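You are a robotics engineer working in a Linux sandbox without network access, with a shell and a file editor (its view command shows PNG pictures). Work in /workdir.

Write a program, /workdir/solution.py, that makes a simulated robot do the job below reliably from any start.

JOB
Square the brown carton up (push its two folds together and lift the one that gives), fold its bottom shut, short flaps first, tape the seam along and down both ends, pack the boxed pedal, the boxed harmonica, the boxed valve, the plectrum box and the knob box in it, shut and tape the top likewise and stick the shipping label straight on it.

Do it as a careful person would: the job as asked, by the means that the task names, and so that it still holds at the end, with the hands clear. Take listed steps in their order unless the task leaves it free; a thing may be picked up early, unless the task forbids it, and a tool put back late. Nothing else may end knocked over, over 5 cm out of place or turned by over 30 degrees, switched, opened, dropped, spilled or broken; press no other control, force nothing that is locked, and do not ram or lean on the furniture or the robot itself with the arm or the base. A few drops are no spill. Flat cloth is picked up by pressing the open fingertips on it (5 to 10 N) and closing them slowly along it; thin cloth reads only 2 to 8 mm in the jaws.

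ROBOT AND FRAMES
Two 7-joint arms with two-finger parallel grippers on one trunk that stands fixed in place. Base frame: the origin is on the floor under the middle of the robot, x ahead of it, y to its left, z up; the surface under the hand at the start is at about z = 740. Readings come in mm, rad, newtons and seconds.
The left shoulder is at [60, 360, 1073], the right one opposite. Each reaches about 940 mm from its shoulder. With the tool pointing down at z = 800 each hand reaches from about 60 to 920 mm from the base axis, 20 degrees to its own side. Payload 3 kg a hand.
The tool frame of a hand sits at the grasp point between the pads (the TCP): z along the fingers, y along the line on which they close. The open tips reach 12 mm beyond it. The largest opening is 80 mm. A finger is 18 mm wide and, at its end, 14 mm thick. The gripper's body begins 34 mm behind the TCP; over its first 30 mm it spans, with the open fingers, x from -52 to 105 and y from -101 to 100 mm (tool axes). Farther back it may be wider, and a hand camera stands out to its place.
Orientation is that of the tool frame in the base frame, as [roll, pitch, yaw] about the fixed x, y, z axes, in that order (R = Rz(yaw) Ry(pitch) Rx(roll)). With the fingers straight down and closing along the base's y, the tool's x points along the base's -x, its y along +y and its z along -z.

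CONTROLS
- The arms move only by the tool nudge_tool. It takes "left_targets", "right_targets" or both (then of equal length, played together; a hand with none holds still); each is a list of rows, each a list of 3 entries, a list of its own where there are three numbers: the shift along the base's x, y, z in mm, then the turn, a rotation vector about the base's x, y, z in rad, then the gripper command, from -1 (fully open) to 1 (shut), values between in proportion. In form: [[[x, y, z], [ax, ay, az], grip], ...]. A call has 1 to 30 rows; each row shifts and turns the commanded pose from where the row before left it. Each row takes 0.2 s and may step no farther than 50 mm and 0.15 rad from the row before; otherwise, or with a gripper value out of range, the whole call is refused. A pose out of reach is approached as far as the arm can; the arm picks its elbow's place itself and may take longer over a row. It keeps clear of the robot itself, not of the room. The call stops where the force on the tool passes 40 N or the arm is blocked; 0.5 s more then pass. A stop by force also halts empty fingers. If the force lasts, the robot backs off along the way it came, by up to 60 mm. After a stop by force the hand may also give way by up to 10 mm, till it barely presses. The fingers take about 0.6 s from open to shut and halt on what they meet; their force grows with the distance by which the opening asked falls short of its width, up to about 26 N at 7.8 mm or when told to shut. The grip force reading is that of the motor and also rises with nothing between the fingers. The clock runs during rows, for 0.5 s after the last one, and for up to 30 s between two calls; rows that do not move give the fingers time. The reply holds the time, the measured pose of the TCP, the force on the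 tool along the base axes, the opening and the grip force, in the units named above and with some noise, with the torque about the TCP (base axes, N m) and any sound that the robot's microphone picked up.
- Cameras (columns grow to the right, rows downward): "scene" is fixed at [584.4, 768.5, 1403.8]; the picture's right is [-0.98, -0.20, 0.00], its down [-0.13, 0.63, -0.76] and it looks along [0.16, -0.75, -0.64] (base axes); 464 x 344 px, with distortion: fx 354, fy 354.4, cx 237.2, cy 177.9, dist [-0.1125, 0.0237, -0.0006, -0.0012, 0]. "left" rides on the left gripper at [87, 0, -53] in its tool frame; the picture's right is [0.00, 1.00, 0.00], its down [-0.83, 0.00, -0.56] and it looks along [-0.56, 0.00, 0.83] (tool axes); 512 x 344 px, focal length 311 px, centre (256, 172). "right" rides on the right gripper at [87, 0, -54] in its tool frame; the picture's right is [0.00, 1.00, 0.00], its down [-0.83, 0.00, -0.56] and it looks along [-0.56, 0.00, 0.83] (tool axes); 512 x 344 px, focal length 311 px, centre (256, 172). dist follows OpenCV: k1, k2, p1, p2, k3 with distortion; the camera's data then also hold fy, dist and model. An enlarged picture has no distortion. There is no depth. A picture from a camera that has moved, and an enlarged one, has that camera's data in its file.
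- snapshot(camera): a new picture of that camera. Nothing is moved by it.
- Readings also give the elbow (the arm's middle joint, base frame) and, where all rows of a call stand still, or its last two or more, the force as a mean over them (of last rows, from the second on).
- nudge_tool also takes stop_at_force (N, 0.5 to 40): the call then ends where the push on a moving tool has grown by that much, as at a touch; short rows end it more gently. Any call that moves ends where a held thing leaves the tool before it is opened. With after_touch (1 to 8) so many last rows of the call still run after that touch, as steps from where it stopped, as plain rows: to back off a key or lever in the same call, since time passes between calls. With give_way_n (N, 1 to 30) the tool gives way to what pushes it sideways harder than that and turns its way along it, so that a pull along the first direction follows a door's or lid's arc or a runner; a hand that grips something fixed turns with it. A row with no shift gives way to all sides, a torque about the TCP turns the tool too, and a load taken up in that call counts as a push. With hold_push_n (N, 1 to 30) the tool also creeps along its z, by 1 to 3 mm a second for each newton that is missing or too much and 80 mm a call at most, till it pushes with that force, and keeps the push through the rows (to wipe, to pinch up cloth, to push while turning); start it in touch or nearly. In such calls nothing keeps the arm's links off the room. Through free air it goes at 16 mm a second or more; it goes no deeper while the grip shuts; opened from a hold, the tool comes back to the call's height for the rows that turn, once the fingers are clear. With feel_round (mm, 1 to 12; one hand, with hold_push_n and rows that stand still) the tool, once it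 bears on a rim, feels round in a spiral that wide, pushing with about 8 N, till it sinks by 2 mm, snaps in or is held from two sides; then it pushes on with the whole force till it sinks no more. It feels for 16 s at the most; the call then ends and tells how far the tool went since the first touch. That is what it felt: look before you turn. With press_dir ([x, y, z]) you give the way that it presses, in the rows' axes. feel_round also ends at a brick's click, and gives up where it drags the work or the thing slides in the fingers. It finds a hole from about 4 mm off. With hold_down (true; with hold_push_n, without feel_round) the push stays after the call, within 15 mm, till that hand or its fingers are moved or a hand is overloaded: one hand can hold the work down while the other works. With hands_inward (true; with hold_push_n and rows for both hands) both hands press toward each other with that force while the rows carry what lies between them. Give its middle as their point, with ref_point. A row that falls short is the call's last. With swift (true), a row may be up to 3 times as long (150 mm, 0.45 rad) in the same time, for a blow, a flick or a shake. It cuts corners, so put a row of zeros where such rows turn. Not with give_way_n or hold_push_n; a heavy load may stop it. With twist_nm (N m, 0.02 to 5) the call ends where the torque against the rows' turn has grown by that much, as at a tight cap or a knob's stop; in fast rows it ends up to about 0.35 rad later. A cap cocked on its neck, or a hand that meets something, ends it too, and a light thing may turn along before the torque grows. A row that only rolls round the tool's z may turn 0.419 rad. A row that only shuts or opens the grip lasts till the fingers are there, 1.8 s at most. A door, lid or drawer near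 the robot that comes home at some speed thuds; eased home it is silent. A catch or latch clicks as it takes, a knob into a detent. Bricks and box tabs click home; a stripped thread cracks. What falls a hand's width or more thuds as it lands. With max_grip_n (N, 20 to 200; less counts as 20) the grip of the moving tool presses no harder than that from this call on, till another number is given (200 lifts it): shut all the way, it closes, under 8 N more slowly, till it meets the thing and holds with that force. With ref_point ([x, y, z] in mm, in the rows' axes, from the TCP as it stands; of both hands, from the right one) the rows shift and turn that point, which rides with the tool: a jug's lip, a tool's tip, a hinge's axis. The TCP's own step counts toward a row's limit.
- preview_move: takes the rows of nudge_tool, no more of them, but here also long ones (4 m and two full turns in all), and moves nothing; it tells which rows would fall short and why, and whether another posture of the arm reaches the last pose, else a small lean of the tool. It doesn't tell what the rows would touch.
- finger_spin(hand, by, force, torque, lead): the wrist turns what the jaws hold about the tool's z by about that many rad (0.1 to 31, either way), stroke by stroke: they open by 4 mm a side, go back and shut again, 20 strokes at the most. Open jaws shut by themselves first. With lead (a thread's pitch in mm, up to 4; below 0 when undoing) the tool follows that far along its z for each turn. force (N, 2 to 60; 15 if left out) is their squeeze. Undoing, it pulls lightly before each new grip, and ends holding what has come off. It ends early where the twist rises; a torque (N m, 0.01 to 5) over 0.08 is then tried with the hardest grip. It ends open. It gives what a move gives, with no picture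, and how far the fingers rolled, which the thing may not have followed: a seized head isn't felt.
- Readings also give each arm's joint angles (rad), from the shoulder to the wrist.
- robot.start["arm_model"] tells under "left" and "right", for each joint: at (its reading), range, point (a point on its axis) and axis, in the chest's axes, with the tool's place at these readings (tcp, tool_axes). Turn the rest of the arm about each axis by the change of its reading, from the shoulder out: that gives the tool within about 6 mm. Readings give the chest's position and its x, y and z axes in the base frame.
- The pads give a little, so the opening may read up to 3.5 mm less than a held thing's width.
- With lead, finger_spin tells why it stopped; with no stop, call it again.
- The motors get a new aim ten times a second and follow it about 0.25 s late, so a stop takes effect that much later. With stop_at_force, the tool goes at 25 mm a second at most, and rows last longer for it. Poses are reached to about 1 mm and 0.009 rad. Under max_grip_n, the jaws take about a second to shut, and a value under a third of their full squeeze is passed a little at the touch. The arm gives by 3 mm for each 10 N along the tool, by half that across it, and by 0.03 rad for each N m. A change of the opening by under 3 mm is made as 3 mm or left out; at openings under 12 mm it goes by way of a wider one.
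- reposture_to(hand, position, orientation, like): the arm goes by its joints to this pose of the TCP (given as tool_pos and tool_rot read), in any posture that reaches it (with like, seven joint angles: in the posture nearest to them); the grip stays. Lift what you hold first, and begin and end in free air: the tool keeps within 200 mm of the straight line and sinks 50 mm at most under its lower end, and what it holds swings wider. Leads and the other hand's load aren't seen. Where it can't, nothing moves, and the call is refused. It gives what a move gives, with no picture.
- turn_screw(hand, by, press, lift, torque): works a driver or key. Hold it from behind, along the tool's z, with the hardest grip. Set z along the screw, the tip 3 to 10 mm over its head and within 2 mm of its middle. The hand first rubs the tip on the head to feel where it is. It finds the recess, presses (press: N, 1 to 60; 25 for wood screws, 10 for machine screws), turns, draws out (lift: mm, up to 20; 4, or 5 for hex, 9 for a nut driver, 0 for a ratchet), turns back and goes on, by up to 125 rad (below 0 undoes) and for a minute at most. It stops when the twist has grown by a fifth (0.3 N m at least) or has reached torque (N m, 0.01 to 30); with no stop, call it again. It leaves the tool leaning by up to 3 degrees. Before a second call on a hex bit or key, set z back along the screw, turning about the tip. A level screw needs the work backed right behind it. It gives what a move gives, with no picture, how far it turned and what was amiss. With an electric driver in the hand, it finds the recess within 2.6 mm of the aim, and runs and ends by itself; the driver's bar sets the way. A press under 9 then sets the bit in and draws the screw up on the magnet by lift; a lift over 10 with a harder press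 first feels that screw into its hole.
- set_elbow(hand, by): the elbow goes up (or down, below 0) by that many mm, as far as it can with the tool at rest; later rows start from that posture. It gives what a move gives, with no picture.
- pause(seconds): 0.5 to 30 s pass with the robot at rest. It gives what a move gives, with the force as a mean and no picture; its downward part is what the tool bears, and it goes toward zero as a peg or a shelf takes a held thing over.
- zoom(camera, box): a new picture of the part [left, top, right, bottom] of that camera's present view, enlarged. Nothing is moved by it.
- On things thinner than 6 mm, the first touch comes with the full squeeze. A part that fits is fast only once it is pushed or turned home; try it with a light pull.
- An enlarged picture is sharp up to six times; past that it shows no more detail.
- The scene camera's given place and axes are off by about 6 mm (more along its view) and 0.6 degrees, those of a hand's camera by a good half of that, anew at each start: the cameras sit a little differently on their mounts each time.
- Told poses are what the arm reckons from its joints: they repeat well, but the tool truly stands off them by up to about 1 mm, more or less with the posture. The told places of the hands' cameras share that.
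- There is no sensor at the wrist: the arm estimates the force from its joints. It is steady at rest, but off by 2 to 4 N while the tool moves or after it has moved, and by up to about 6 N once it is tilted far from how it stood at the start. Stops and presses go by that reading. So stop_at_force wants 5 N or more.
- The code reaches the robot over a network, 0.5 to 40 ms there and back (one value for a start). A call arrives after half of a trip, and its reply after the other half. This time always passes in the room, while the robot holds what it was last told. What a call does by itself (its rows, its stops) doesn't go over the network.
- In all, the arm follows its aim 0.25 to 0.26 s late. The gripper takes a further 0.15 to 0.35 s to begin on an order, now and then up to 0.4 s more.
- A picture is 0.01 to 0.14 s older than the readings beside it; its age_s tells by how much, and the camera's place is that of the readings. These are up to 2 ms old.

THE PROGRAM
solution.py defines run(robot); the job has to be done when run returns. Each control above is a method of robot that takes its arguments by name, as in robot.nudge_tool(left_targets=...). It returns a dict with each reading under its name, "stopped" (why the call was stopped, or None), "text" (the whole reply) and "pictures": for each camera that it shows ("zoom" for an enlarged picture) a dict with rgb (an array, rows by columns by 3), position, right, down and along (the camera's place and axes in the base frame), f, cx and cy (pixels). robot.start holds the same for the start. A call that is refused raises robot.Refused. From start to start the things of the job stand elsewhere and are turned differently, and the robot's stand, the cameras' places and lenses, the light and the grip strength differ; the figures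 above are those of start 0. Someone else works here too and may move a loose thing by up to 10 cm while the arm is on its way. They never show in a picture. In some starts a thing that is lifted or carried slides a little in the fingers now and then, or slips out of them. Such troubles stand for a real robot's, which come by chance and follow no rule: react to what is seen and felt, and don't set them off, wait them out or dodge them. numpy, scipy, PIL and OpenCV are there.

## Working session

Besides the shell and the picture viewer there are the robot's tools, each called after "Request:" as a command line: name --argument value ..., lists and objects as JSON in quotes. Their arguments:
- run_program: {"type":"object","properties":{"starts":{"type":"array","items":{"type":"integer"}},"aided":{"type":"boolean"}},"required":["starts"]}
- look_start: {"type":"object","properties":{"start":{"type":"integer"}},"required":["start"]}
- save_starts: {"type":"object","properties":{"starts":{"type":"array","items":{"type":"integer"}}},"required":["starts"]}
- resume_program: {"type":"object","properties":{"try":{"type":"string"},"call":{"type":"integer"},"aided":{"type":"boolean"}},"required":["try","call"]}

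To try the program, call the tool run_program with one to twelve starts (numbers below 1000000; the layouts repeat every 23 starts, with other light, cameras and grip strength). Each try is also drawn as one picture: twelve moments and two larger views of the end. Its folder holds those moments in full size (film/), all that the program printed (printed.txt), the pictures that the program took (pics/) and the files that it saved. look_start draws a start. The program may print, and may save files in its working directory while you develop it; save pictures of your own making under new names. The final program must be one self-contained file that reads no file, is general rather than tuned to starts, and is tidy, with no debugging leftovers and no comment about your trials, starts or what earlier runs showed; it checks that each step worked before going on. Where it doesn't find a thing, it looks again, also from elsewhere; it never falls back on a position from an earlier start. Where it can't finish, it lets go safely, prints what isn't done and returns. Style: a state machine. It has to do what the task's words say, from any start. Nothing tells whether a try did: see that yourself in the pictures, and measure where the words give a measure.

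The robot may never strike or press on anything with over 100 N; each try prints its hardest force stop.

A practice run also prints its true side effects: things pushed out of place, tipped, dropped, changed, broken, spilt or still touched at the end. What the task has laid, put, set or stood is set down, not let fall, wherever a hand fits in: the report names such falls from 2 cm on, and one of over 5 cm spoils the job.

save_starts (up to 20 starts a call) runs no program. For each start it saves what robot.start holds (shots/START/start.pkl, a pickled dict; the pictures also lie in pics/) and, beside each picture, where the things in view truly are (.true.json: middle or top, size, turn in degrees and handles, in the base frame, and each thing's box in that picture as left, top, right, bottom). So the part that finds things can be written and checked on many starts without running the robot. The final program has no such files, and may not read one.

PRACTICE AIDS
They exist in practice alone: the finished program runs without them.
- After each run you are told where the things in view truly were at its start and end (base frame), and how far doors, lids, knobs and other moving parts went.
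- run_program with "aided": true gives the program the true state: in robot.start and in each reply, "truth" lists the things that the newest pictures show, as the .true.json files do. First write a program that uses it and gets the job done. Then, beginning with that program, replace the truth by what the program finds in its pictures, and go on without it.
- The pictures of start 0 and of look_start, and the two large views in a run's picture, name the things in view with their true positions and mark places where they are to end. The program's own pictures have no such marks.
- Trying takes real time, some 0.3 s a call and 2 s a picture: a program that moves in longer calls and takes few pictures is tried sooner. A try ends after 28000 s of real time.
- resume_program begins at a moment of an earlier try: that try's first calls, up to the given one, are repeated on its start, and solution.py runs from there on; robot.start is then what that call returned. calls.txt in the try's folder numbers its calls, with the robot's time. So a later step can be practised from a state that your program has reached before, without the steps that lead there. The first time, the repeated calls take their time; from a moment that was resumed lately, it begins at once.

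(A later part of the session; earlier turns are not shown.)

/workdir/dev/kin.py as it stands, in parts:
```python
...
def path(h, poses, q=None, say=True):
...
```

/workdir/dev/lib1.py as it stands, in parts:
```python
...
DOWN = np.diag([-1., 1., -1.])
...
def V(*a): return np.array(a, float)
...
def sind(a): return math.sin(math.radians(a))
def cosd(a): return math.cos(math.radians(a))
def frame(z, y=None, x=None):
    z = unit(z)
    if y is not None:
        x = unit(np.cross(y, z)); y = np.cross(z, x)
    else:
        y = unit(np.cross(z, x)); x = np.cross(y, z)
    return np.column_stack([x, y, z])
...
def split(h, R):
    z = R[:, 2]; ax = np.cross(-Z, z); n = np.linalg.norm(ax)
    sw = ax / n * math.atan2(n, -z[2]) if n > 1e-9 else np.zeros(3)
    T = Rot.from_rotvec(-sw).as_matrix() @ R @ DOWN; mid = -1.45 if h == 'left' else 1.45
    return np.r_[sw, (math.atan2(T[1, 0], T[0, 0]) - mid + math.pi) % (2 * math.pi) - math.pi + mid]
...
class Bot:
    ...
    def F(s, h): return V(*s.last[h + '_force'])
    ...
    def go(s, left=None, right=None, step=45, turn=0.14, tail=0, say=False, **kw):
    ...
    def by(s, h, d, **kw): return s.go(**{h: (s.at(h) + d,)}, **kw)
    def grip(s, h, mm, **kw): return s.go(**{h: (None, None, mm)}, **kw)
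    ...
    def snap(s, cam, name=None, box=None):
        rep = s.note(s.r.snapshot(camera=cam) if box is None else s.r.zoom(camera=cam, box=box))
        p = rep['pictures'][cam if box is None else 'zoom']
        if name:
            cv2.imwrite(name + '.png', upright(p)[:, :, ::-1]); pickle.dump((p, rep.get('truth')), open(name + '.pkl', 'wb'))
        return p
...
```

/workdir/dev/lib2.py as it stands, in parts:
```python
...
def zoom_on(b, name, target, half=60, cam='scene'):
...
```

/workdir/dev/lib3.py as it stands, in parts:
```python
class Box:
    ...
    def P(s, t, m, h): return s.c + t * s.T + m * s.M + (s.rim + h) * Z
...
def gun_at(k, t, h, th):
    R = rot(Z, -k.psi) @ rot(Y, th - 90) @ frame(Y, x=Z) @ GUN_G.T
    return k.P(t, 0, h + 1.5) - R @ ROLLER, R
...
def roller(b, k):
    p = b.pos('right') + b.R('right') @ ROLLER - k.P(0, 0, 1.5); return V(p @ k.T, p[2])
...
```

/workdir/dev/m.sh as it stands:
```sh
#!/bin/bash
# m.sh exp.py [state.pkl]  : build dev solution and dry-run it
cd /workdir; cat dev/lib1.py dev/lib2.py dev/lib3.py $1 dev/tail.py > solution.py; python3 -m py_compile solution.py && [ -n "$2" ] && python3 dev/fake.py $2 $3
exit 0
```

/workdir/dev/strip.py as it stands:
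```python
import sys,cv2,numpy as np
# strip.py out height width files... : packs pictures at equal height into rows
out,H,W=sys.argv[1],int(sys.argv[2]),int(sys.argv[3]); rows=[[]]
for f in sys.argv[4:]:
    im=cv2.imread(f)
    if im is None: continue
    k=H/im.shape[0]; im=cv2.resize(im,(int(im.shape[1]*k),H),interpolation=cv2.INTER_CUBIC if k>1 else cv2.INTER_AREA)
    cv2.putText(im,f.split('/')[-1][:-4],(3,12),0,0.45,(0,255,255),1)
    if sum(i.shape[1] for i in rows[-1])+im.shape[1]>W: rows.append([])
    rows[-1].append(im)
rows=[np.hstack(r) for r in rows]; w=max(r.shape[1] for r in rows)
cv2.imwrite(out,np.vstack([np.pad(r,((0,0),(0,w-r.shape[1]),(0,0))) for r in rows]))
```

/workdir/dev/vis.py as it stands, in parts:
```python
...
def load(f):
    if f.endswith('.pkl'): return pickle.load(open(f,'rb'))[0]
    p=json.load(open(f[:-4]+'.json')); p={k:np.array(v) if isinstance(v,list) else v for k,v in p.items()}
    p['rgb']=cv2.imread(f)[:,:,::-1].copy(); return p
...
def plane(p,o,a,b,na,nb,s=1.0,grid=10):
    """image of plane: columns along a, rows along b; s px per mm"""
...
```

View /workdir/tmp/a.png

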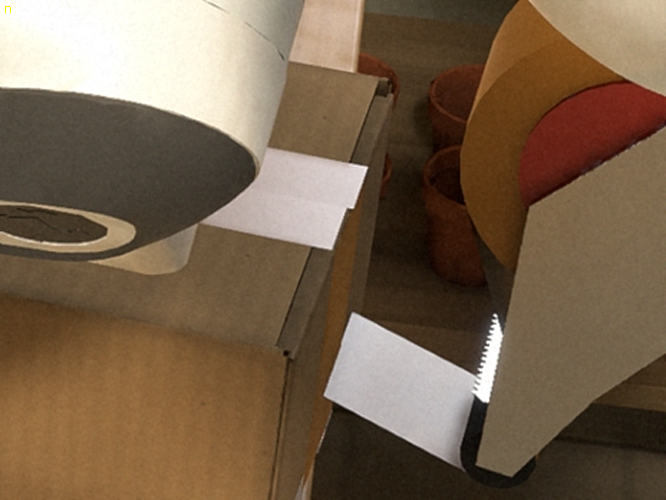

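```bash
cd /workdir; tail -22 runs/040_start0/solution.py | head -16 | cut -c1-220; cat runs/040_start0/printed.txt | cut -c1-170; r=runs/047_start0; python3 dev/strip.py tmp/a.png 300 1250 $r/n0.png $r/n1.png $r/n2.png $r/n3.png runs/040_start0/[a-e]*.png; ls runs/040_start0; grep -h "heard" runs/*/printed.txt | cut -c1-250 | head -5
```

```text
        R = rot(Z, -s.psi) @ rot(Y, th - 90) @ frame(Y, x=Z) @ s.G.T
        return s.P(t, 0, z) - R @ s.roller, R
    def where(s):
        p = s.b.pos('right') + s.b.R('right') @ s.roller - s.c; F = s.b.F('right')
        print('   roller t %.1f m %.1f z %.1f  Ft %.1f Fz %.1f o%.1f' % (p @ s.T, p @ s.M, p[2], F @ s.T, F[2], s.b.last['right_opening']), s.b.last['right_joint angles'])
def run(robot):
    b = Bot(robot); b.strict = False; k = Tape(b, (679.5, -12), 32); T, M, gun = k.T, k.M, k.gun
    b.go(left=[(V(700, 250, 1000), frame(-Z, x=M))]); b.go(left=cam_pose(k.P(150, 230, 900), k.P(130, 0, 895), -Z), say=True)
    P = k.P(135, 0, 900)
    def see(n): k.where(); zoom_on(b, n, P, 110, 'left')
    see('c0')
    b.go(right=gun(175, 915, 80), step=5); see('c1')
    b.go(right=gun(175, 895, 85), step=5); see('c2')
    b.go(right=gun(170, 878, 88), step=5); see('c3')
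    b.go(right=gun(172, 876, 96), step=5); see('c4')
    b.go(right=gun(215, 920, 90), step=5); see('c5')
t409 l p[645. 191. 878.] e0 F[-0.  3.  1.] o0.0 stopped in row 28 (left hand): the arm was blocked (hand on something outside); the comman
   roller t 165.7 m 1.4 z 937.3  Ft 2.7 Fz -9.8 o21.8 [2.285, 1.058, -1.691, 2.258, 2.492, 0.827, 1.155]
> c0 t409 ([640, -78, 866], -32.0, 90) bb=90 bt=1 fb=90 lb=90 gun [-40.2  17.1  12.3] FL [-0.  3.  1.] FR [ -2.   1. -10.] []
   roller t 173.9 m -0.8 z 914.9  Ft 1.2 Fz -7.4 o21.8 [2.211, 0.963, -1.648, 2.257, 2.471, 0.89, 1.216]
> c1 t411 ([640, -78, 866], -32.0, 90) bb=90 bt=1 fb=90 lb=90 gun [-39.9  16.9  11.9] FL [-0.  3.  1.] FR [-2. -1. -7.] []
   roller t 173.4 m 0.2 z 894.3  Ft 1.2 Fz -7.5 o21.8 [2.136, 0.934, -1.595, 2.255, 2.491, 0.948, 1.234]
> c2 t413 ([640, -78, 866], -32.0, 90) bb=90 bt=1 fb=90 lb=90 gun [-39.5  17.1  12.6] FL [-0.  4.  1.] FR [-2. -1. -8.] []
   roller t 169.7 m -0.0 z 878.2  Ft 2.7 Fz -7.2 o21.8 [2.07, 0.909, -1.546, 2.25, 2.503, 0.988, 1.232]
> c3 t414 None bb=90 bt=1 fb=90 lb=90 gun [-40.5  17.   12. ] FL [-0.  4.  1.] FR [-3.  0. -7.] []
   roller t 175.1 m 1.3 z 881.5  Ft 7.3 Fz 7.2 o21.8 [1.965, 0.845, -1.506, 2.222, 2.452, 1.066, 1.33]
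> c4 t416 None bb=90 bt=1 fb=90 lb=90 gun [-39.6  16.9  13.1] FL [-1.  4.  1.] FR [-7.  2.  7.] []
   roller t 215.1 m 0.6 z 919.8  Ft -0.6 Fz -8.6 o21.8 [2.222, 0.892, -1.649, 2.258, 2.433, 0.909, 1.346]
> c5 t420 ([640, -77, 866], -32.0, 90) bb=90 bt=1 fb=90 lb=90 gun [-40.1  17.5  12.3] FL [-1.  4.  1.] FR [-1. -2. -9.] []
c0.pkl
c0.png
c1.pkl
c1.png
c2.pkl
c2.png
c3.pkl
c3.png
c4.pkl
c4.png
c5.pkl
c5.png
calls.txt
end.pkl
film
film.png
pics
printed.txt
solution.py
ERR ['time_s: 302.5', 'right hand out of reach, approached as far as the arm can: row 26 (row 26: the arm would meet the other arm; short by 6.0 mm and 0.017 rad)', "right joints allow a turn about the tool's z of: [0.175, 0.0]", 'the left forearm le
```

View /workdir/tmp/a.png

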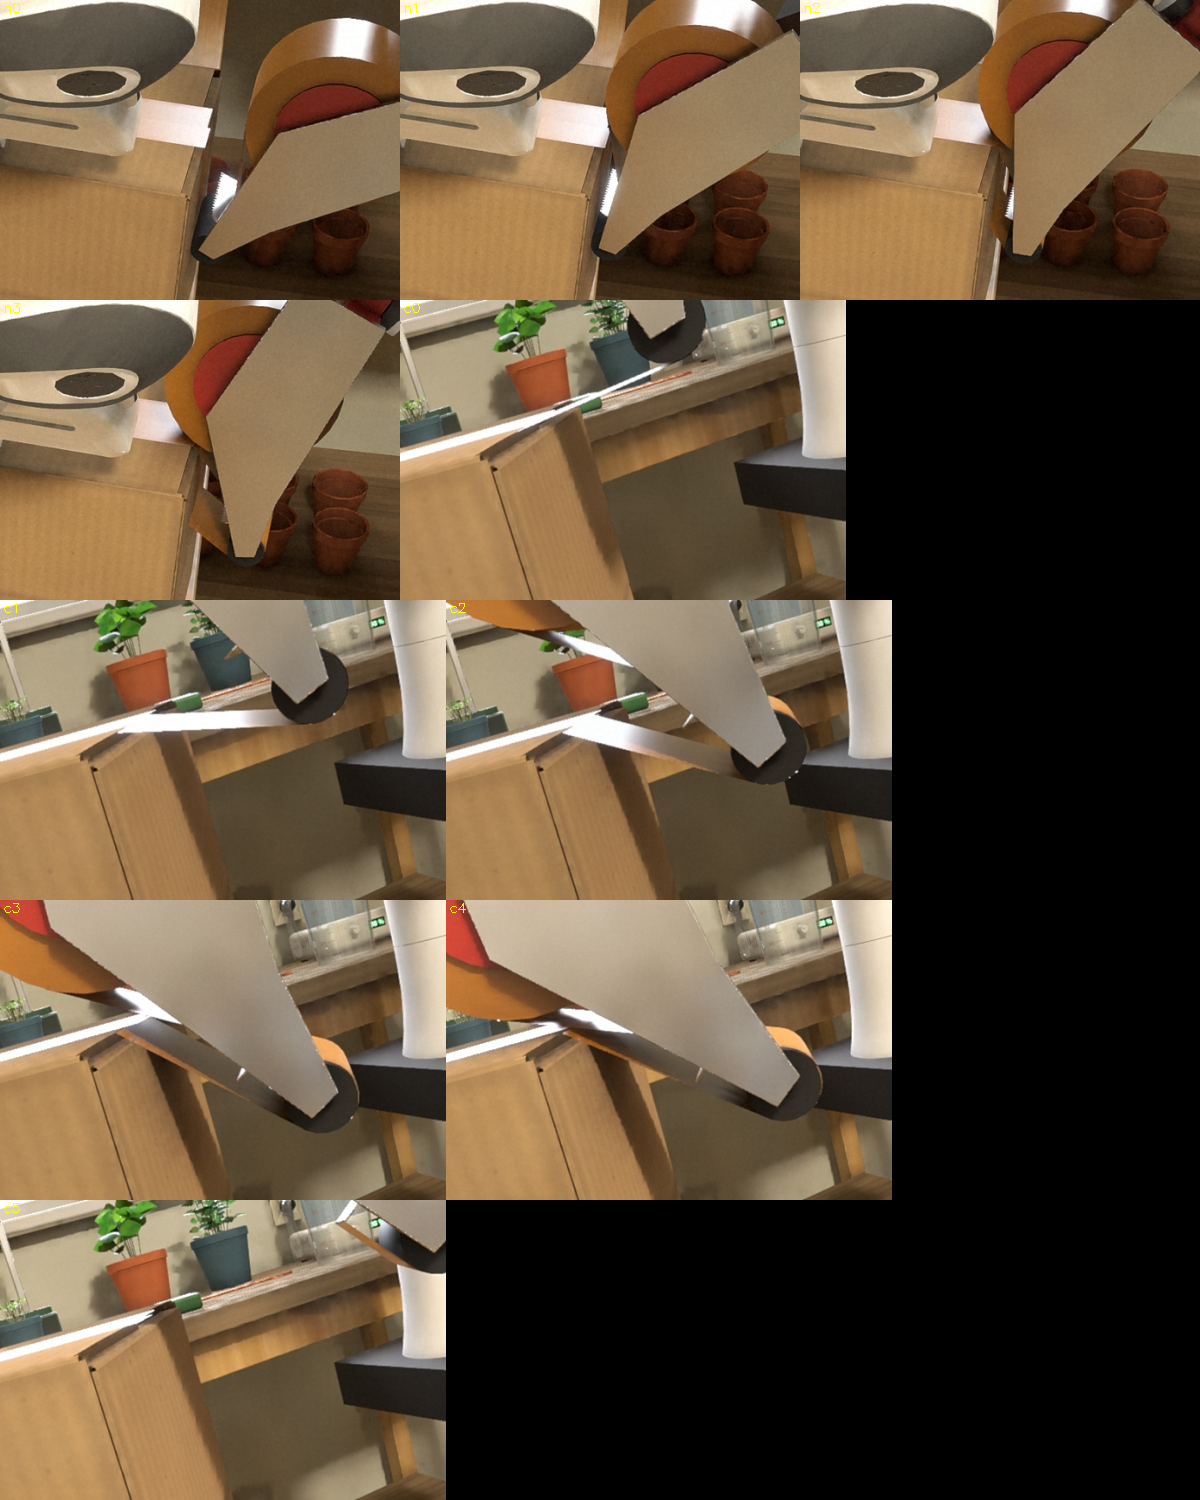

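```bash
cd /workdir; grep -h "heard" runs/*/printed.txt | cut -c250-700 | head -3; tail -1 runs/054_start0/calls.txt; cat > dev/e28.py <<'E'
def heard(rep): return [l[:90] for l in rep['text'].split('\n') if not l.startswith(('left', 'right', 'chest', 'time', 'stops'))]
def run(robot):
    global ROLLER
    b = Bot(robot); k = Box(670.7, -12, 8, 843); b.strict = False
    ROLLER = ROLLER - 4.1 * V(cosd(17.4), 0, -sind(17.4))
    for n, (t, h, th) in enumerate(((185, -72, 48), (200, -72, 48), (215, -72, 48), (230, -72, 48), (250, -60, 48), (250, -20, 48))):
        rep = b.go(right=gun_at(k, t, h, th), step=5, turn=.05); p = roller(b, k); F = b.F('right')
        print(t, h, th, p, (F @ k.T).round(), F[2].round(), b.last['right_opening'], heard(rep))
        zoom_on(b, 'n%d' % n, k.P(150, 0, -50), 50)
E
dev/m.sh dev/e28.py
```

```text
eant on something, up to 18 N', 'heard: rip, rip, rip', 'stops so far: 1, the hardest at 40 N']
349 725.2 s zoom
```

Request:
resume_program --try "runs/054_start0" --call 347 --aided true

```text
start 0: the program ran to its end; ended at 734 s after 13 calls; force stops 0; side effects: order carton back top is still touched; order gun is still touched; picture: runs/055_start0/film.png
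truly, at the start (base frame, mm): brown carton middle [740.0, 44.0, 742.0], turned -88.0 degrees; boxed pedal middle [875.0, 295.0, 764.0], turned -90.0 degrees; brown carton inside top [695.0, 42.0, 818.0], turned -88.0 degrees; boxed harmonica middle [795.0, 295.0, 757.0], turned -90.0 degrees; boxed valve middle [725.0, 295.0, 759.0], turned -90.0 degrees; plectrum box middle [655.0, 337.0, 756.0], turned -90.0 degrees; knob box middle [655.0, 253.0, 758.0], turned -90.0 degrees; shipping label middle [774.0, -450.0, 815.0], turned -90.0 degrees; brown carton back bottom flap middle [657.0, -109.0, 751.0], turned to 0.0 degrees (shut 90.0, open 0.0); red tape gun middle [770.0, -290.0, 769.0], turned 0.0 degrees; brown carton back wall middle [745.0, -106.0, 751.0], turned to 178.0 degrees (shut 90.0, open 0.0); brown carton back top flap middle [834.0, -103.0, 751.0], turned to 0.0 degrees (shut 90.0, open 0.0); brown carton left bottom flap middle [654.0, 76.0, 748.0], turned to 0.0 degrees (shut 90.0, open 0.0); goods board middle [765.0, 295.0, 744.0], turned -90.0 degrees; brown carton front bottom flap middle [651.0, 40.0, 742.0], turned to 0.0 degrees (shut 90.0, open 0.0); label feeder middle [800.0, -450.0, 777.0], turned -90.0 degrees
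truly, at the end (base frame, mm): brown carton middle [661.0, -88.0, 792.0], turned 172.0 degrees; plectrum box middle [676.0, 278.0, 756.0], turned -86.0 degrees; shipping label middle [774.0, -450.0, 815.0], turned -90.0 degrees; brown carton back top flap middle [679.0, 26.0, 843.0], turned to 90.4 degrees (shut 90.0, open 0.0); brown carton back wall middle [684.0, 64.0, 792.0], turned to 89.3 degrees (shut 90.0, open 0.0); red tape gun middle [365.0, 29.0, 963.0], turned -8.0 degrees; brown carton front top flap middle [666.0, -50.0, 843.0], turned to 90.3 degrees (shut 90.0, open 0.0); brown carton right top flap middle [600.0, -2.0, 839.0], turned to 90.6 degrees (shut 90.0, open 0.0); brown carton back bottom flap middle [679.0, 26.0, 742.0], turned to 90.0 degrees (shut 90.0, open 0.0); brown carton right wall middle [562.0, 4.0, 792.0], turned to 90.7 degrees (shut 90.0, open 0.0); goods board middle [765.0, 295.0, 744.0], turned -90.0 degrees; carton leaflet middle [1090.0, 210.0, 873.0], turned -90.0 degrees
truly, parts that move: brown carton back bottom flap turns from 90 (shut) to 0 (open) degrees: 0 at the start, 0 to 90 on the way, 90 at the end; brown carton back wall turns from 90 (shut) to 0 (open) degrees: 178 at the start, 89.3 to 178 on the way, 89.3 at the end; brown carton back top flap turns from 90 (shut) to 0 (open) degrees: 0 at the start, 0 to 90.4 on the way, 90.4 at the end; brown carton left bottom flap turns from 90 (shut) to 0 (open) degrees: 0 at the start, 0 to 0 on the way, 0 at the end; brown carton front bottom flap turns from 90 (shut) to 0 (open) degrees: 0 at the start, 0 to 90 on the way, 90 at the end; brown carton front top flap turns from 90 (shut) to 0 (open) degrees: 90.3 at the start, 90.3 to 90.3 on the way, 90.3 at the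 end; brown carton right top flap turns from 90 (shut) to 0 (open) degrees: 90.7 at the start, 90.6 to 90.7 on the way, 90.6 at the end; brown carton right wall turns from 90 (shut) to 0 (open) degrees: 90.7 at the start, 90.7 to 90.7 on the way, 90.7 at the end
185 -72 48 [185.  -72.4] 1.0 -7.0 22.0 []
> n0 t726 ([661, -88, 792], 172.0, 90) bb=90 bt=90 ft=90 rt=91 gun [-43.7  16.   13.2] FL [-2.  1. 22.] FR [-1. -1. -7.] []
200 -72 48 [200.1 -72.6] -0.0 -8.0 22.0 []
> n1 t728 ([661, -88, 792], 172.0, 90) bb=90 bt=90 ft=90 rt=91 gun [-43.7  16.1  12.7] FL [-1.  1. 22.] FR [ 0.  0. -8.] []
215 -72 48 [215.2 -72. ] 0.0 -8.0 22.0 ['heard: snap']
> n2 t729 ([661, -88, 792], 172.0, 90) bt=90 ft=90 rt=91 gun [-44.2  15.7  12.5] FL [-2.  1. 22.] FR [-0. -1. -8.] []
230 -72 48 [229.9 -72.5] 1.0 -8.0 22.0 []
> n3 t730 ([661, -88, 792], 172.0, 90) bt=90 ft=90 rt=91 gun [-44.1  16.2  12.6] FL [-1.  0. 22.] FR [-2. -2. -8.] []
250 -60 48 [250.6 -59.4] 1.0 -8.0 22.0 []
> n4 t732 ([661, -88, 792], 172.0, 90) bt=90 fb=90 ft=90 rt=91 gun [-43.8  16.   12.8] FL [-2.  1. 23.] FR [-1. -1. -8.] []
250 -20 48 [250.2 -20.1] 1.0 -10.0 22.0 []
> n5 t734 ([661, -88, 792], 172.0, 90) bb=90 bt=90 ft=90 rt=91 gun [-44.4  16.2  13. ] FL [-2.  1. 22.] FR [ -1.  -0. -10.] []
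```

```bash
cd /workdir
r=runs/055_start0; python3 dev/strip.py tmp/a.png 300 1250 $r/n1.png $r/n2.png; python3 - <<'E'
import sys; sys.path.insert(0,'dev')
import pickle,cv2,numpy as np, vis
p=vis.load('runs/053_start0/feeder.pkl'); t=pickle.load(open('runs/053_start0/feeder.pkl','rb'))[1]
print([x for x in t if 'label' in x['name']])
im=vis.plane(p,(860,-370,815),(0,-1,0),(-1,0,0),160,170,2.0)
a=cv2.imread('tmp/a.png'); im=cv2.resize(im,(int(im.shape[1]*300/im.shape[0]),300)); cv2.imwrite('tmp/a.png',np.hstack([a,im]))
E
ls runs/00[3-9]_start0/*.png | head -40
```

```text
[{'name': 'shipping label', 'centre': [774.0, -450.0, 815.0], 'size': [76.0, 114.0, 0.0], 'yaw': -90.0, 'tilt': 0, 'foot_top_z': [814.0, 816.0]}, {'name': 'label feeder', 'centre': [800.0, -450.0, 777.0], 'size': [120.0, 118.0, 75.0], 'yaw': -90.0, 'tilt': 0, 'foot_top_z': [740.0, 815.0]}]
runs/003_start0/feeder.png
runs/003_start0/film.png
runs/003_start0/gun_side.png
runs/003_start0/gun_top.png
runs/003_start0/gun_topz.png
runs/003_start0/poster.png
runs/003_start0/poster_a.png
runs/003_start0/poster_b.png
runs/003_start0/poster_c.png
runs/003_start0/poster_d.png
runs/004_start0/film.png
runs/004_start0/g1.png
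runs/004_start0/g2.png
runs/004_start0/g3.png
runs/004_start0/g4.png
runs/004_start0/h1.png
runs/004_start0/h2.png
runs/005_start0/film.png
runs/005_start0/rel.png
runs/005_start0/rel2.png
runs/005_start0/s0.png
runs/005_start0/s10.png
runs/005_start0/s30.png
runs/005_start0/s60.png
runs/006_start0/film.png
runs/006_start0/rel.png
runs/006_start0/rel2.png
runs/006_start0/s0.png
runs/006_start0/s10.png
runs/006_start0/s30.png
runs/006_start0/s4.png
runs/006_start0/s60.png
runs/007_start0/a.png
runs/007_start0/b.png
runs/007_start0/c.png
runs/007_start0/d.png
runs/007_start0/film.png
runs/008_start0/film.png
runs/009_start0/film.png
runs/009_start0/rel.png
```

View /workdir/tmp/a.png

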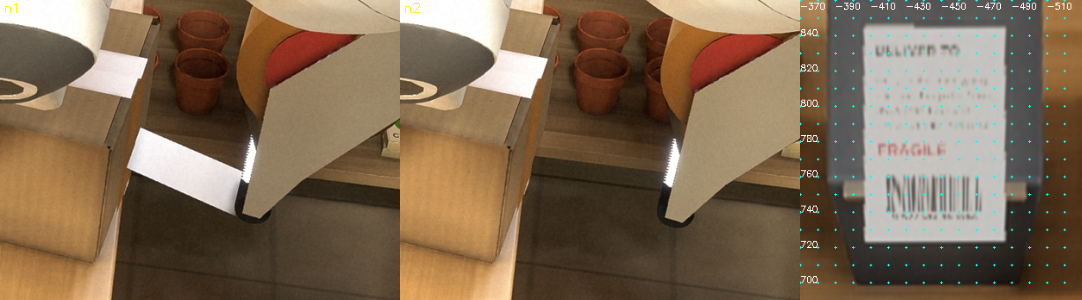

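```bash
cd /workdir; r=runs/003_start0; python3 dev/strip.py tmp/a.png 400 1250 $r/poster.png $r/poster_d.png $r/poster_b.png $r/feeder.png
```

```text
(no output)
```

View /workdir/tmp/a.png

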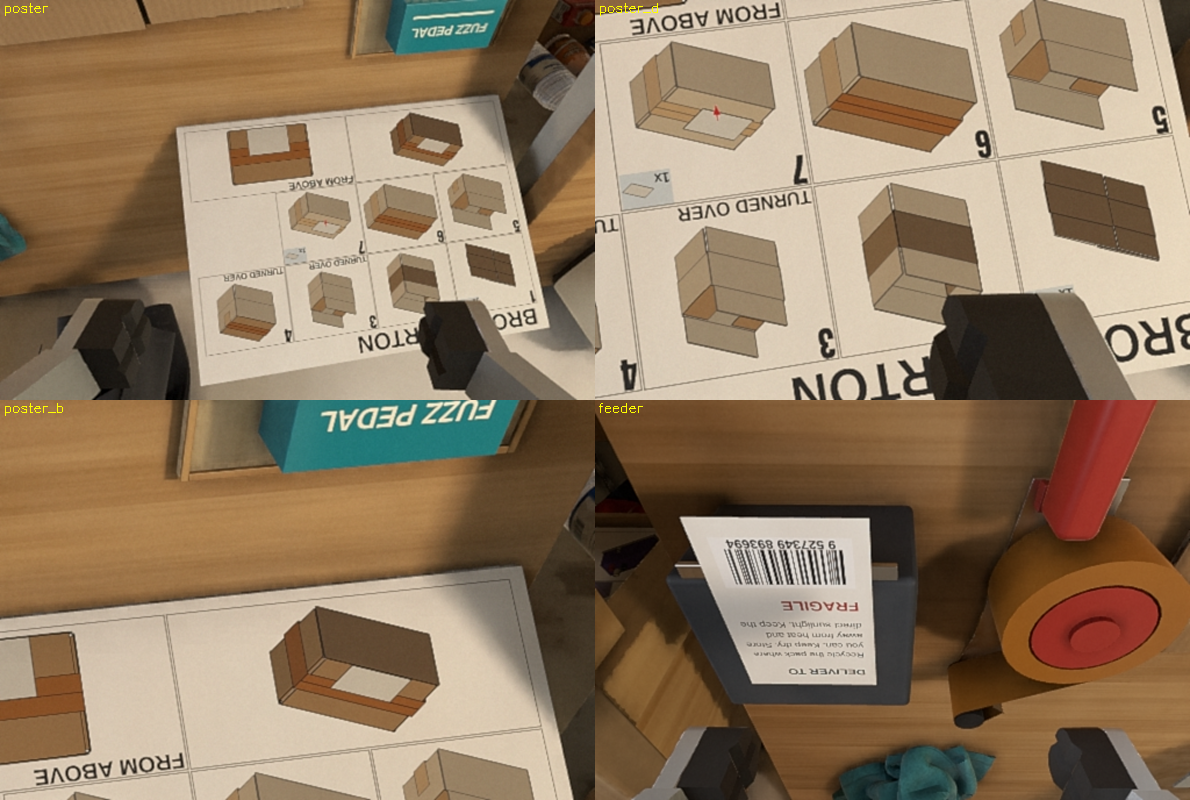

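```bash
cd /workdir; cat > dev/e29.py <<'E'
def heard(rep): return [l[:90] for l in rep['text'].split('\n') if not l.startswith(('left', 'right', 'chest', 'time', 'stops'))]
def lab(b, name, P, rep=None):
    b.truth = {}; p = b.snap('scene'); H, W = p['rgb'].shape[:2]; half = 36
    d = V(*P) - p['position']; u = p['cx'] + p['f'] * (d @ p['right']) / (d @ p['along']); v = p['cy'] + p['f'] * (d @ p['down']) / (d @ p['along'])
    b.snap('scene', name, [int(u - half), int(v - half * H / W), int(u + half), int(v + half * H / W)])
    l = b.truth.get('shipping label'); print(name, l and (l['centre'], l['yaw'], l['tilt'], l['foot_top_z']), 'F', b.F('right').round(), b.last['right_opening'], rep and heard(rep))
def tipped(tip, A, p):
    R = frame(A * cosd(p) - Z * sind(p), x=np.cross(A, Z)); return tip - 12 * R[:, 2], R
def run(robot):
    b = Bot(robot); k = Box(671.5, -12, 8, 843)
    tip = V(717 + 19, -450, 815.5)
    b.go(left=(V(500, 300, 1000), DOWN), right=tipped(tip - 60 * X + 80 * Z, X, 45) + (40,))
    b.go(right=tipped(tip - 60 * X, X, 45)); b.go(right=tipped(tip, X, 45), step=10); lab(b, 'a', tip + 20 * X)
    rep = b.grip('right', 0, tail=4); lab(b, 'b', tip + 20 * X, rep)
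    rep = b.go(right=tipped(tip + V(-5, 0, 20), X, 45), step=5); lab(b, 'c', tip + 20 * X, rep)
    rep = b.go(right=tipped(tip + V(-10, 0, 60), X, 45), step=8); lab(b, 'd', tip + 20 * X + 30 * Z, rep)
    rep = b.go(right=tipped(tip + V(-20, 0, 130), X, 45), step=8); lab(b, 'e', tip + 20 * X + 90 * Z, rep)
    rep = b.go(right=tipped(k.P(45, 36, 130), -k.T, 45), step=25, tail=3); lab(b, 'f', k.P(10, 36, 100), rep)
    b.snap('right', 'g')
E
dev/m.sh dev/e29.py runs/053_start0/end.pkl
```

```text
!! call 2 right at [ 667. -449.  824.]: err 1 mm 0 deg SW 438 q [-0.5  0.7  0.4  2.3 -0.  -0.6 -1.9]
!! call 3 right at [ 677. -449.  824.]: err 0 mm 0 deg SW 447 q [-0.5  0.7  0.4  2.3  0.  -0.6 -1.9]
dry run ok 21 calls 18 s
```

Request:
resume_program --try "runs/053_start0" --call 356 --aided true

```text
start 0: the program ran to its end; ended at 765 s after 21 calls; force stops 0; side effects: order label is still touched; picture: runs/056_start0/film.png
truly, at the start (base frame, mm): brown carton middle [740.0, 44.0, 742.0], turned -88.0 degrees; boxed pedal middle [875.0, 295.0, 764.0], turned -90.0 degrees; brown carton inside top [695.0, 42.0, 818.0], turned -88.0 degrees; boxed harmonica middle [795.0, 295.0, 757.0], turned -90.0 degrees; boxed valve middle [725.0, 295.0, 759.0], turned -90.0 degrees; plectrum box middle [655.0, 337.0, 756.0], turned -90.0 degrees; knob box middle [655.0, 253.0, 758.0], turned -90.0 degrees; shipping label middle [774.0, -450.0, 815.0], turned -90.0 degrees; brown carton back bottom flap middle [657.0, -109.0, 751.0], turned to 0.0 degrees (shut 90.0, open 0.0); red tape gun middle [770.0, -290.0, 769.0], turned 0.0 degrees; brown carton back wall middle [745.0, -106.0, 751.0], turned to 178.0 degrees (shut 90.0, open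 0.0); brown carton back top flap middle [834.0, -103.0, 751.0], turned to 0.0 degrees (shut 90.0, open 0.0); brown carton left bottom flap middle [654.0, 76.0, 748.0], turned to 0.0 degrees (shut 90.0, open 0.0); goods board middle [765.0, 295.0, 744.0], turned -90.0 degrees; brown carton front bottom flap middle [651.0, 40.0, 742.0], turned to 0.0 degrees (shut 90.0, open 0.0); label feeder middle [800.0, -450.0, 777.0], turned -90.0 degrees
truly, at the end (base frame, mm): brown carton middle [661.0, -88.0, 792.0], turned 172.0 degrees; plectrum box middle [676.0, 278.0, 756.0], turned -86.0 degrees; shipping label middle [655.0, 27.0, 943.0], turned -98.0 degrees; brown carton right top flap middle [599.0, -2.0, 839.0], turned to 90.5 degrees (shut 90.0, open 0.0); brown carton back top flap middle [679.0, 26.0, 843.0], turned to 90.4 degrees (shut 90.0, open 0.0); brown carton front top flap middle [666.0, -50.0, 843.0], turned to 90.3 degrees (shut 90.0, open 0.0); brown carton left top flap middle [746.0, -21.0, 838.0], turned to 91.0 degrees (shut 90.0, open 0.0); brown carton back wall middle [684.0, 64.0, 792.0], turned to 89.3 degrees (shut 90.0, open 0.0); brown carton right wall middle [562.0, 4.0, 792.0], turned to 90.7 degrees (shut 90.0, open 0.0); brown carton left wall middle [783.0, -27.0, 792.0], turned to 90.7 degrees (shut 90.0, open 0.0); goods board middle [765.0, 295.0, 744.0], turned -90.0 degrees; red tape gun middle [767.0, -292.0, 769.0], turned 0.0 degrees
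truly, parts that move: brown carton back bottom flap turns from 90 (shut) to 0 (open) degrees: 0 at the start, 0 to 90 on the way, 90 at the end; brown carton back wall turns from 90 (shut) to 0 (open) degrees: 178 at the start, 89.3 to 178 on the way, 89.3 at the end; brown carton back top flap turns from 90 (shut) to 0 (open) degrees: 0 at the start, 0 to 90.4 on the way, 90.4 at the end; brown carton left bottom flap turns from 90 (shut) to 0 (open) degrees: 0 at the start, 0 to 0 on the way, 0 at the end; brown carton front bottom flap turns from 90 (shut) to 0 (open) degrees: 0 at the start, 0 to 0 on the way, 0 at the end; brown carton front top flap turns from 90 (shut) to 0 (open) degrees: 90.3 at the start, 90.3 to 90.3 on the way, 90.3 at the end; brown carton right top flap turns from 90 (shut) to 0 (open) degrees: 90.7 at the start, 90.5 to 90.7 on the way, 90.5 at the end; brown carton right wall turns from 90 (shut) to 0 (open) degrees: 90.7 at the start, 90.7 to 90.7 on the way, 90.7 at the end
a ([774.0, -450.0, 815.0], -90.0, 0, [814.0, 816.0]) F [-1. -0. -3.] 39.8 None
t753 r p[ 732. -450.  838.] e14 F[ 4.  1. 10.] o0.6 
b ([779.0, -450.0, 828.0], -90.0, 0, [815.0, 841.0]) F [ 4.  1. 10.] 0.6 []
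c ([771.0, -450.0, 833.0], -90.0, 13, [815.0, 851.0]) F [-0. -0. -5.] 0.4 []
d ([758.0, -450.0, 853.0], -90.0, 43, [815.0, 890.0]) F [ 0.  1. -4.] 0.4 []
e ([739.0, -450.0, 915.0], -90.0, 55, [869.0, 960.0]) F [-0. -1. -3.] 0.4 []
f ([655.0, 27.0, 943.0], -98.0, 55, [898.0, 989.0]) F [ 0.  1. -4.] 0.4 []
```

```bash
cd /workdir; r=runs/056_start0; python3 dev/strip.py tmp/a.png 260 1420 $r/[a-g].png; tail -1 $r/calls.txt
```

```text
377 764.9 s snapshot
```

View /workdir/tmp/a.png

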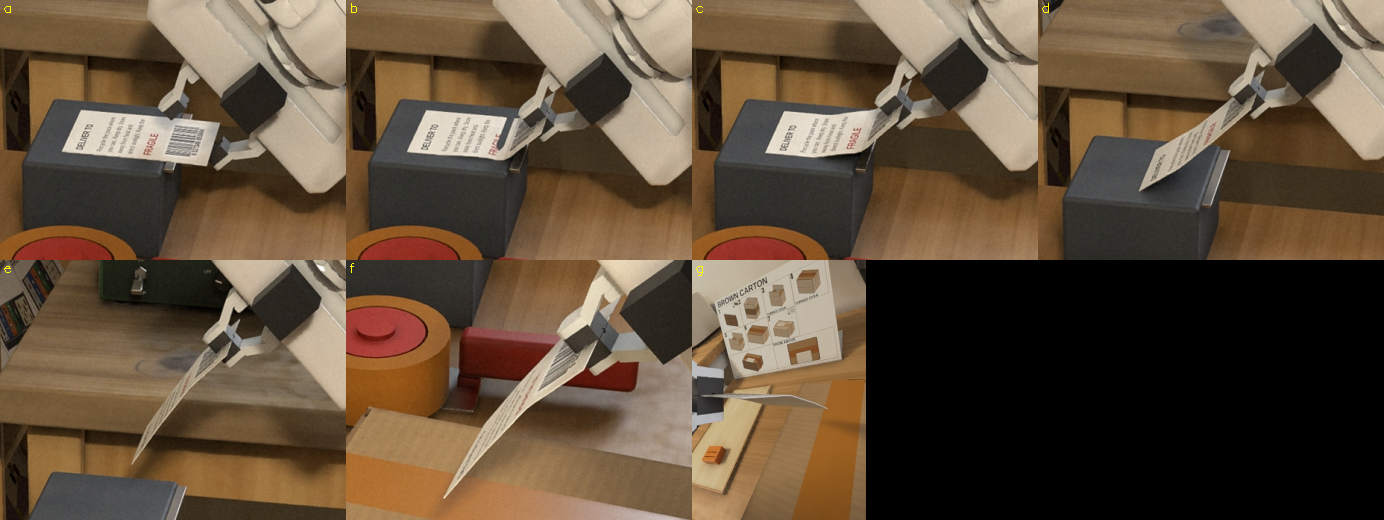

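```bash
cd /workdir
sed -n '1,8p' dev/e29.py > dev/e30.py; cat >> dev/e30.py <<'E'
def run(robot):
    b = Bot(robot); k = Box(671.5, -12, 8, 843); m = 36
    def at(t, h, p): return tipped(k.P(t, m, h + 1.75), -k.T, p)
    b.go(right=at(5, 90, 35), step=10, tail=3); lab(b, 'a', k.P(0, m, 30))
    for n, w in zip('bcde', ((5, 66, 35), (14, 54, 40), (24, 36, 47), (28, 14, 55))):
        rep = b.go(right=at(*w), step=4, tail=2); lab(b, n, k.P(0, m, 20), rep)
    RL = frame(-Z * cosd(30) - k.M * sind(30) + .3 * k.T, x=k.M)
    def press(t, h): return k.P(t, m, h + 1.75) - RL @ V(0, 0, 12) + 6 * Z, RL, 0
    b.go(left=[(k.P(-60, 200, 120), RL, 0), press(-42, 30)]); b.go(left=press(-42, -3), step=4, tail=2, say=True)
    b.go(left=[press(-42, 8), press(-12, 8), press(-12, -3)], step=4, tail=2, say=True); lab(b, 'f', k.P(0, m, 20))
    rep = b.go(right=at(28, 18, 55) + (14,), tail=4); lab(b, 'g', k.P(0, m, 20), rep)
    rep = b.go(right=at(55, 35, 55), step=4); lab(b, 'h', k.P(0, m, 20), rep)
    rep = b.go(right=at(100, 90, 55), step=8); b.by('right', -200 * k.M)
    b.go(left=[press(-12, 8), press(38, 25), press(38, -3)], step=4, tail=2, say=True)
    b.go(left=[press(38, 20), (k.P(0, 250, 150),)]); lab(b, 'i', k.P(0, m, 20))
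E
dev/m.sh dev/e30.py runs/056_start0/end.pkl
```

```text
!! call 16 hands gap 5 body/body at [722.  23. 890.] [642.  27. 869.]
!! call 17 hands gap 3 body/body at [722.  23. 865.] [642.  27. 869.]
!! call 18 hands gap 2 body/body at [692.  27. 865.] [642.  27. 869.]
!! call 21 hands gap 3 body/body at [692.  27. 857.] [642.  27. 873.]
!! call 24 hands gap 2 body/body at [692.  27. 857.] [639.  28. 875.]
!! call 27 hands gap 4 body/finger at [692.  27. 857.] [586.  35. 926.]
dry run ok 32 calls 35 s
```

```bash
cd /workdir; python3 - <<'E'
s=open('dev/e30.py').read()
s=s.replace("frame(-Z * cosd(30) - k.M * sind(30) + .3 * k.T, x=k.M)","frame(-Z * cosd(55) - k.M * sind(55), x=k.M)")
s=s.replace("k.P(t, m, h + 1.75) - RL @ V(0, 0, 12) + 6 * Z","k.P(t, m + 12, h + 1.75) - RL @ V(-9, 0, 12)")
open('dev/e30.py','w').write(s)
E
dev/m.sh dev/e30.py runs/056_start0/end.pkl
```

```text
!! call 16 hands gap 13 body/body at [722.  44. 874.] [642.  27. 869.]
!! call 17 hands gap 13 body/body at [722.  44. 870.] [642.  27. 869.]
!! call 18 hands gap 9 body/body at [707.  47. 852.] [642.  27. 869.]
!! call 21 hands gap 18 body/body at [692.  49. 841.] [642.  27. 873.]
!! call 24 hands gap 16 body/body at [692.  49. 841.] [635.  28. 877.]
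!! call 27 hands gap 35 body/body at [692.  49. 841.] [610.  32. 896.]
dry run ok 32 calls 36 s
```

Request:
resume_program --try "runs/056_start0" --call 377 --aided true

```text
start 0: the program ran to its end; ended at 801 s after 29 calls; force stops 1, the hardest at 43 N; side effects: order label is still touched; picture: runs/057_start0/film.png
truly, at the start (base frame, mm): brown carton middle [740.0, 44.0, 742.0], turned -88.0 degrees; boxed pedal middle [875.0, 295.0, 764.0], turned -90.0 degrees; brown carton inside top [695.0, 42.0, 818.0], turned -88.0 degrees; boxed harmonica middle [795.0, 295.0, 757.0], turned -90.0 degrees; boxed valve middle [725.0, 295.0, 759.0], turned -90.0 degrees; plectrum box middle [655.0, 337.0, 756.0], turned -90.0 degrees; knob box middle [655.0, 253.0, 758.0], turned -90.0 degrees; shipping label middle [774.0, -450.0, 815.0], turned -90.0 degrees; brown carton back bottom flap middle [657.0, -109.0, 751.0], turned to 0.0 degrees (shut 90.0, open 0.0); red tape gun middle [770.0, -290.0, 769.0], turned 0.0 degrees; brown carton back wall middle [745.0, -106.0, 751.0], turned to 178.0 degrees (shut 90.0, open 0.0); brown carton back top flap middle [834.0, -103.0, 751.0], turned to 0.0 degrees (shut 90.0, open 0.0); brown carton left bottom flap middle [654.0, 76.0, 748.0], turned to 0.0 degrees (shut 90.0, open 0.0); goods board middle [765.0, 295.0, 744.0], turned -90.0 degrees; brown carton front bottom flap middle [651.0, 40.0, 742.0], turned to 0.0 degrees (shut 90.0, open 0.0); label feeder middle [800.0, -450.0, 777.0], turned -90.0 degrees
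truly, at the end (base frame, mm): brown carton middle [661.0, -88.0, 792.0], turned 172.0 degrees; plectrum box middle [676.0, 278.0, 756.0], turned -86.0 degrees; shipping label middle [681.0, 23.0, 845.0], turned -98.0 degrees; brown carton back top flap middle [679.0, 27.0, 843.0], turned to 90.3 degrees (shut 90.0, open 0.0); brown carton right top flap middle [599.0, -2.0, 839.0], turned to 90.2 degrees (shut 90.0, open 0.0); brown carton back wall middle [684.0, 64.0, 792.0], turned to 89.3 degrees (shut 90.0, open 0.0); brown carton front top flap middle [666.0, -50.0, 843.0], turned to 90.2 degrees (shut 90.0, open 0.0); brown carton right wall middle [561.0, 4.0, 792.0], turned to 90.7 degrees (shut 90.0, open 0.0); brown carton left top flap middle [745.0, -21.0, 839.0], turned to 90.9 degrees (shut 90.0, open 0.0); brown carton front bottom flap middle [666.0, -50.0, 742.0], turned to 90.0 degrees (shut 90.0, open 0.0); brown carton left wall middle [783.0, -27.0, 792.0], turned to 90.7 degrees (shut 90.0, open 0.0); goods board middle [765.0, 295.0, 744.0], turned -90.0 degrees; red tape gun middle [767.0, -292.0, 769.0], turned 0.0 degrees; label feeder middle [800.0, -450.0, 777.0], turned -90.0 degrees
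truly, parts that move: brown carton back bottom flap turns from 90 (shut) to 0 (open) degrees: 0 at the start, 0 to 0 on the way, 0 at the end; brown carton back wall turns from 90 (shut) to 0 (open) degrees: 178 at the start, 89.3 to 178 on the way, 89.3 at the end; brown carton back top flap turns from 90 (shut) to 0 (open) degrees: 0 at the start, 0 to 90.4 on the way, 90.3 at the end; brown carton left bottom flap turns from 90 (shut) to 0 (open) degrees: 0 at the start, 0 to 0 on the way, 0 at the end; brown carton front bottom flap turns from 90 (shut) to 0 (open) degrees: 0 at the start, 0 to 90 on the way, 90 at the end; brown carton left top flap turns from 90 (shut) to 0 (open) degrees: 91 at the start, 90.9 to 91 on the way, 90.9 at the end; brown carton right top flap turns from 90 (shut) to 0 (open) degrees: 90.5 at the start, 90 to 90.5 on the way, 90.2 at the end; brown carton front top flap turns from 90 (shut) to 0 (open) degrees: 90.3 at the start, 90.2 to 90.3 on the way, 90.2 at the end
a ([699.0, 20.0, 904.0], -98.0, 47, [865.0, 944.0]) F [-1.  1. -4.] 0.4 None
b ([700.0, 20.0, 882.0], -98.0, 44, [844.0, 921.0]) F [-1.  0. -2.] 0.4 []
c ([697.0, 20.0, 877.0], -98.0, 35, [844.0, 909.0]) F [ 1.  1. -2.] 0.4 []
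d ([690.0, 22.0, 868.0], -98.0, 24, [844.0, 892.0]) F [ 0.  1. -2.] 0.4 []
e ([689.0, 22.0, 860.0], -98.0, 0, [844.0, 876.0]) F [-0. -0.  5.] 0.4 []
t782 l p[726.  44. 859.] e19 F[ 0.  2. 39.] o0.0 
t786 l p[696.  47. 859.] e19 F[-1.  1. 38.] o0.0 
f ([689.0, 22.0, 860.0], -98.0, 0, [844.0, 876.0]) F [ 4. -1.  2.] 0.4 None
g ([686.0, 23.0, 857.0], -98.0, 0, [844.0, 870.0]) F [-1. -1. -3.] 14.4 []
h ([681.0, 23.0, 848.0], -98.0, 0, [844.0, 851.0]) F [ 1. -1. -4.] 14.4 []
t801 l p[648.  53. 860.] e0 F[0. 2. 4.] o10.0 stopped in row 25 (left hand): the force on the tool passed its limit at 43 N (the reading
ERR stopped in row 25 (left hand): the force on the tool passed its limit at 43 N (the readings are from after the stop); the commanded pose is now the measured one
```

```bash
cd /workdir; r=runs/057_start0; python3 dev/strip.py tmp/a.png 260 1420 $r/[a-h].png; python3 -c "
import cv2; a=cv2.imread('$r/film.png'); print(a.shape); h=a.shape[0]; cv2.imwrite('tmp/b.png',a[int(h*.55):])"
```

```text
(1000, 1280, 3)
```

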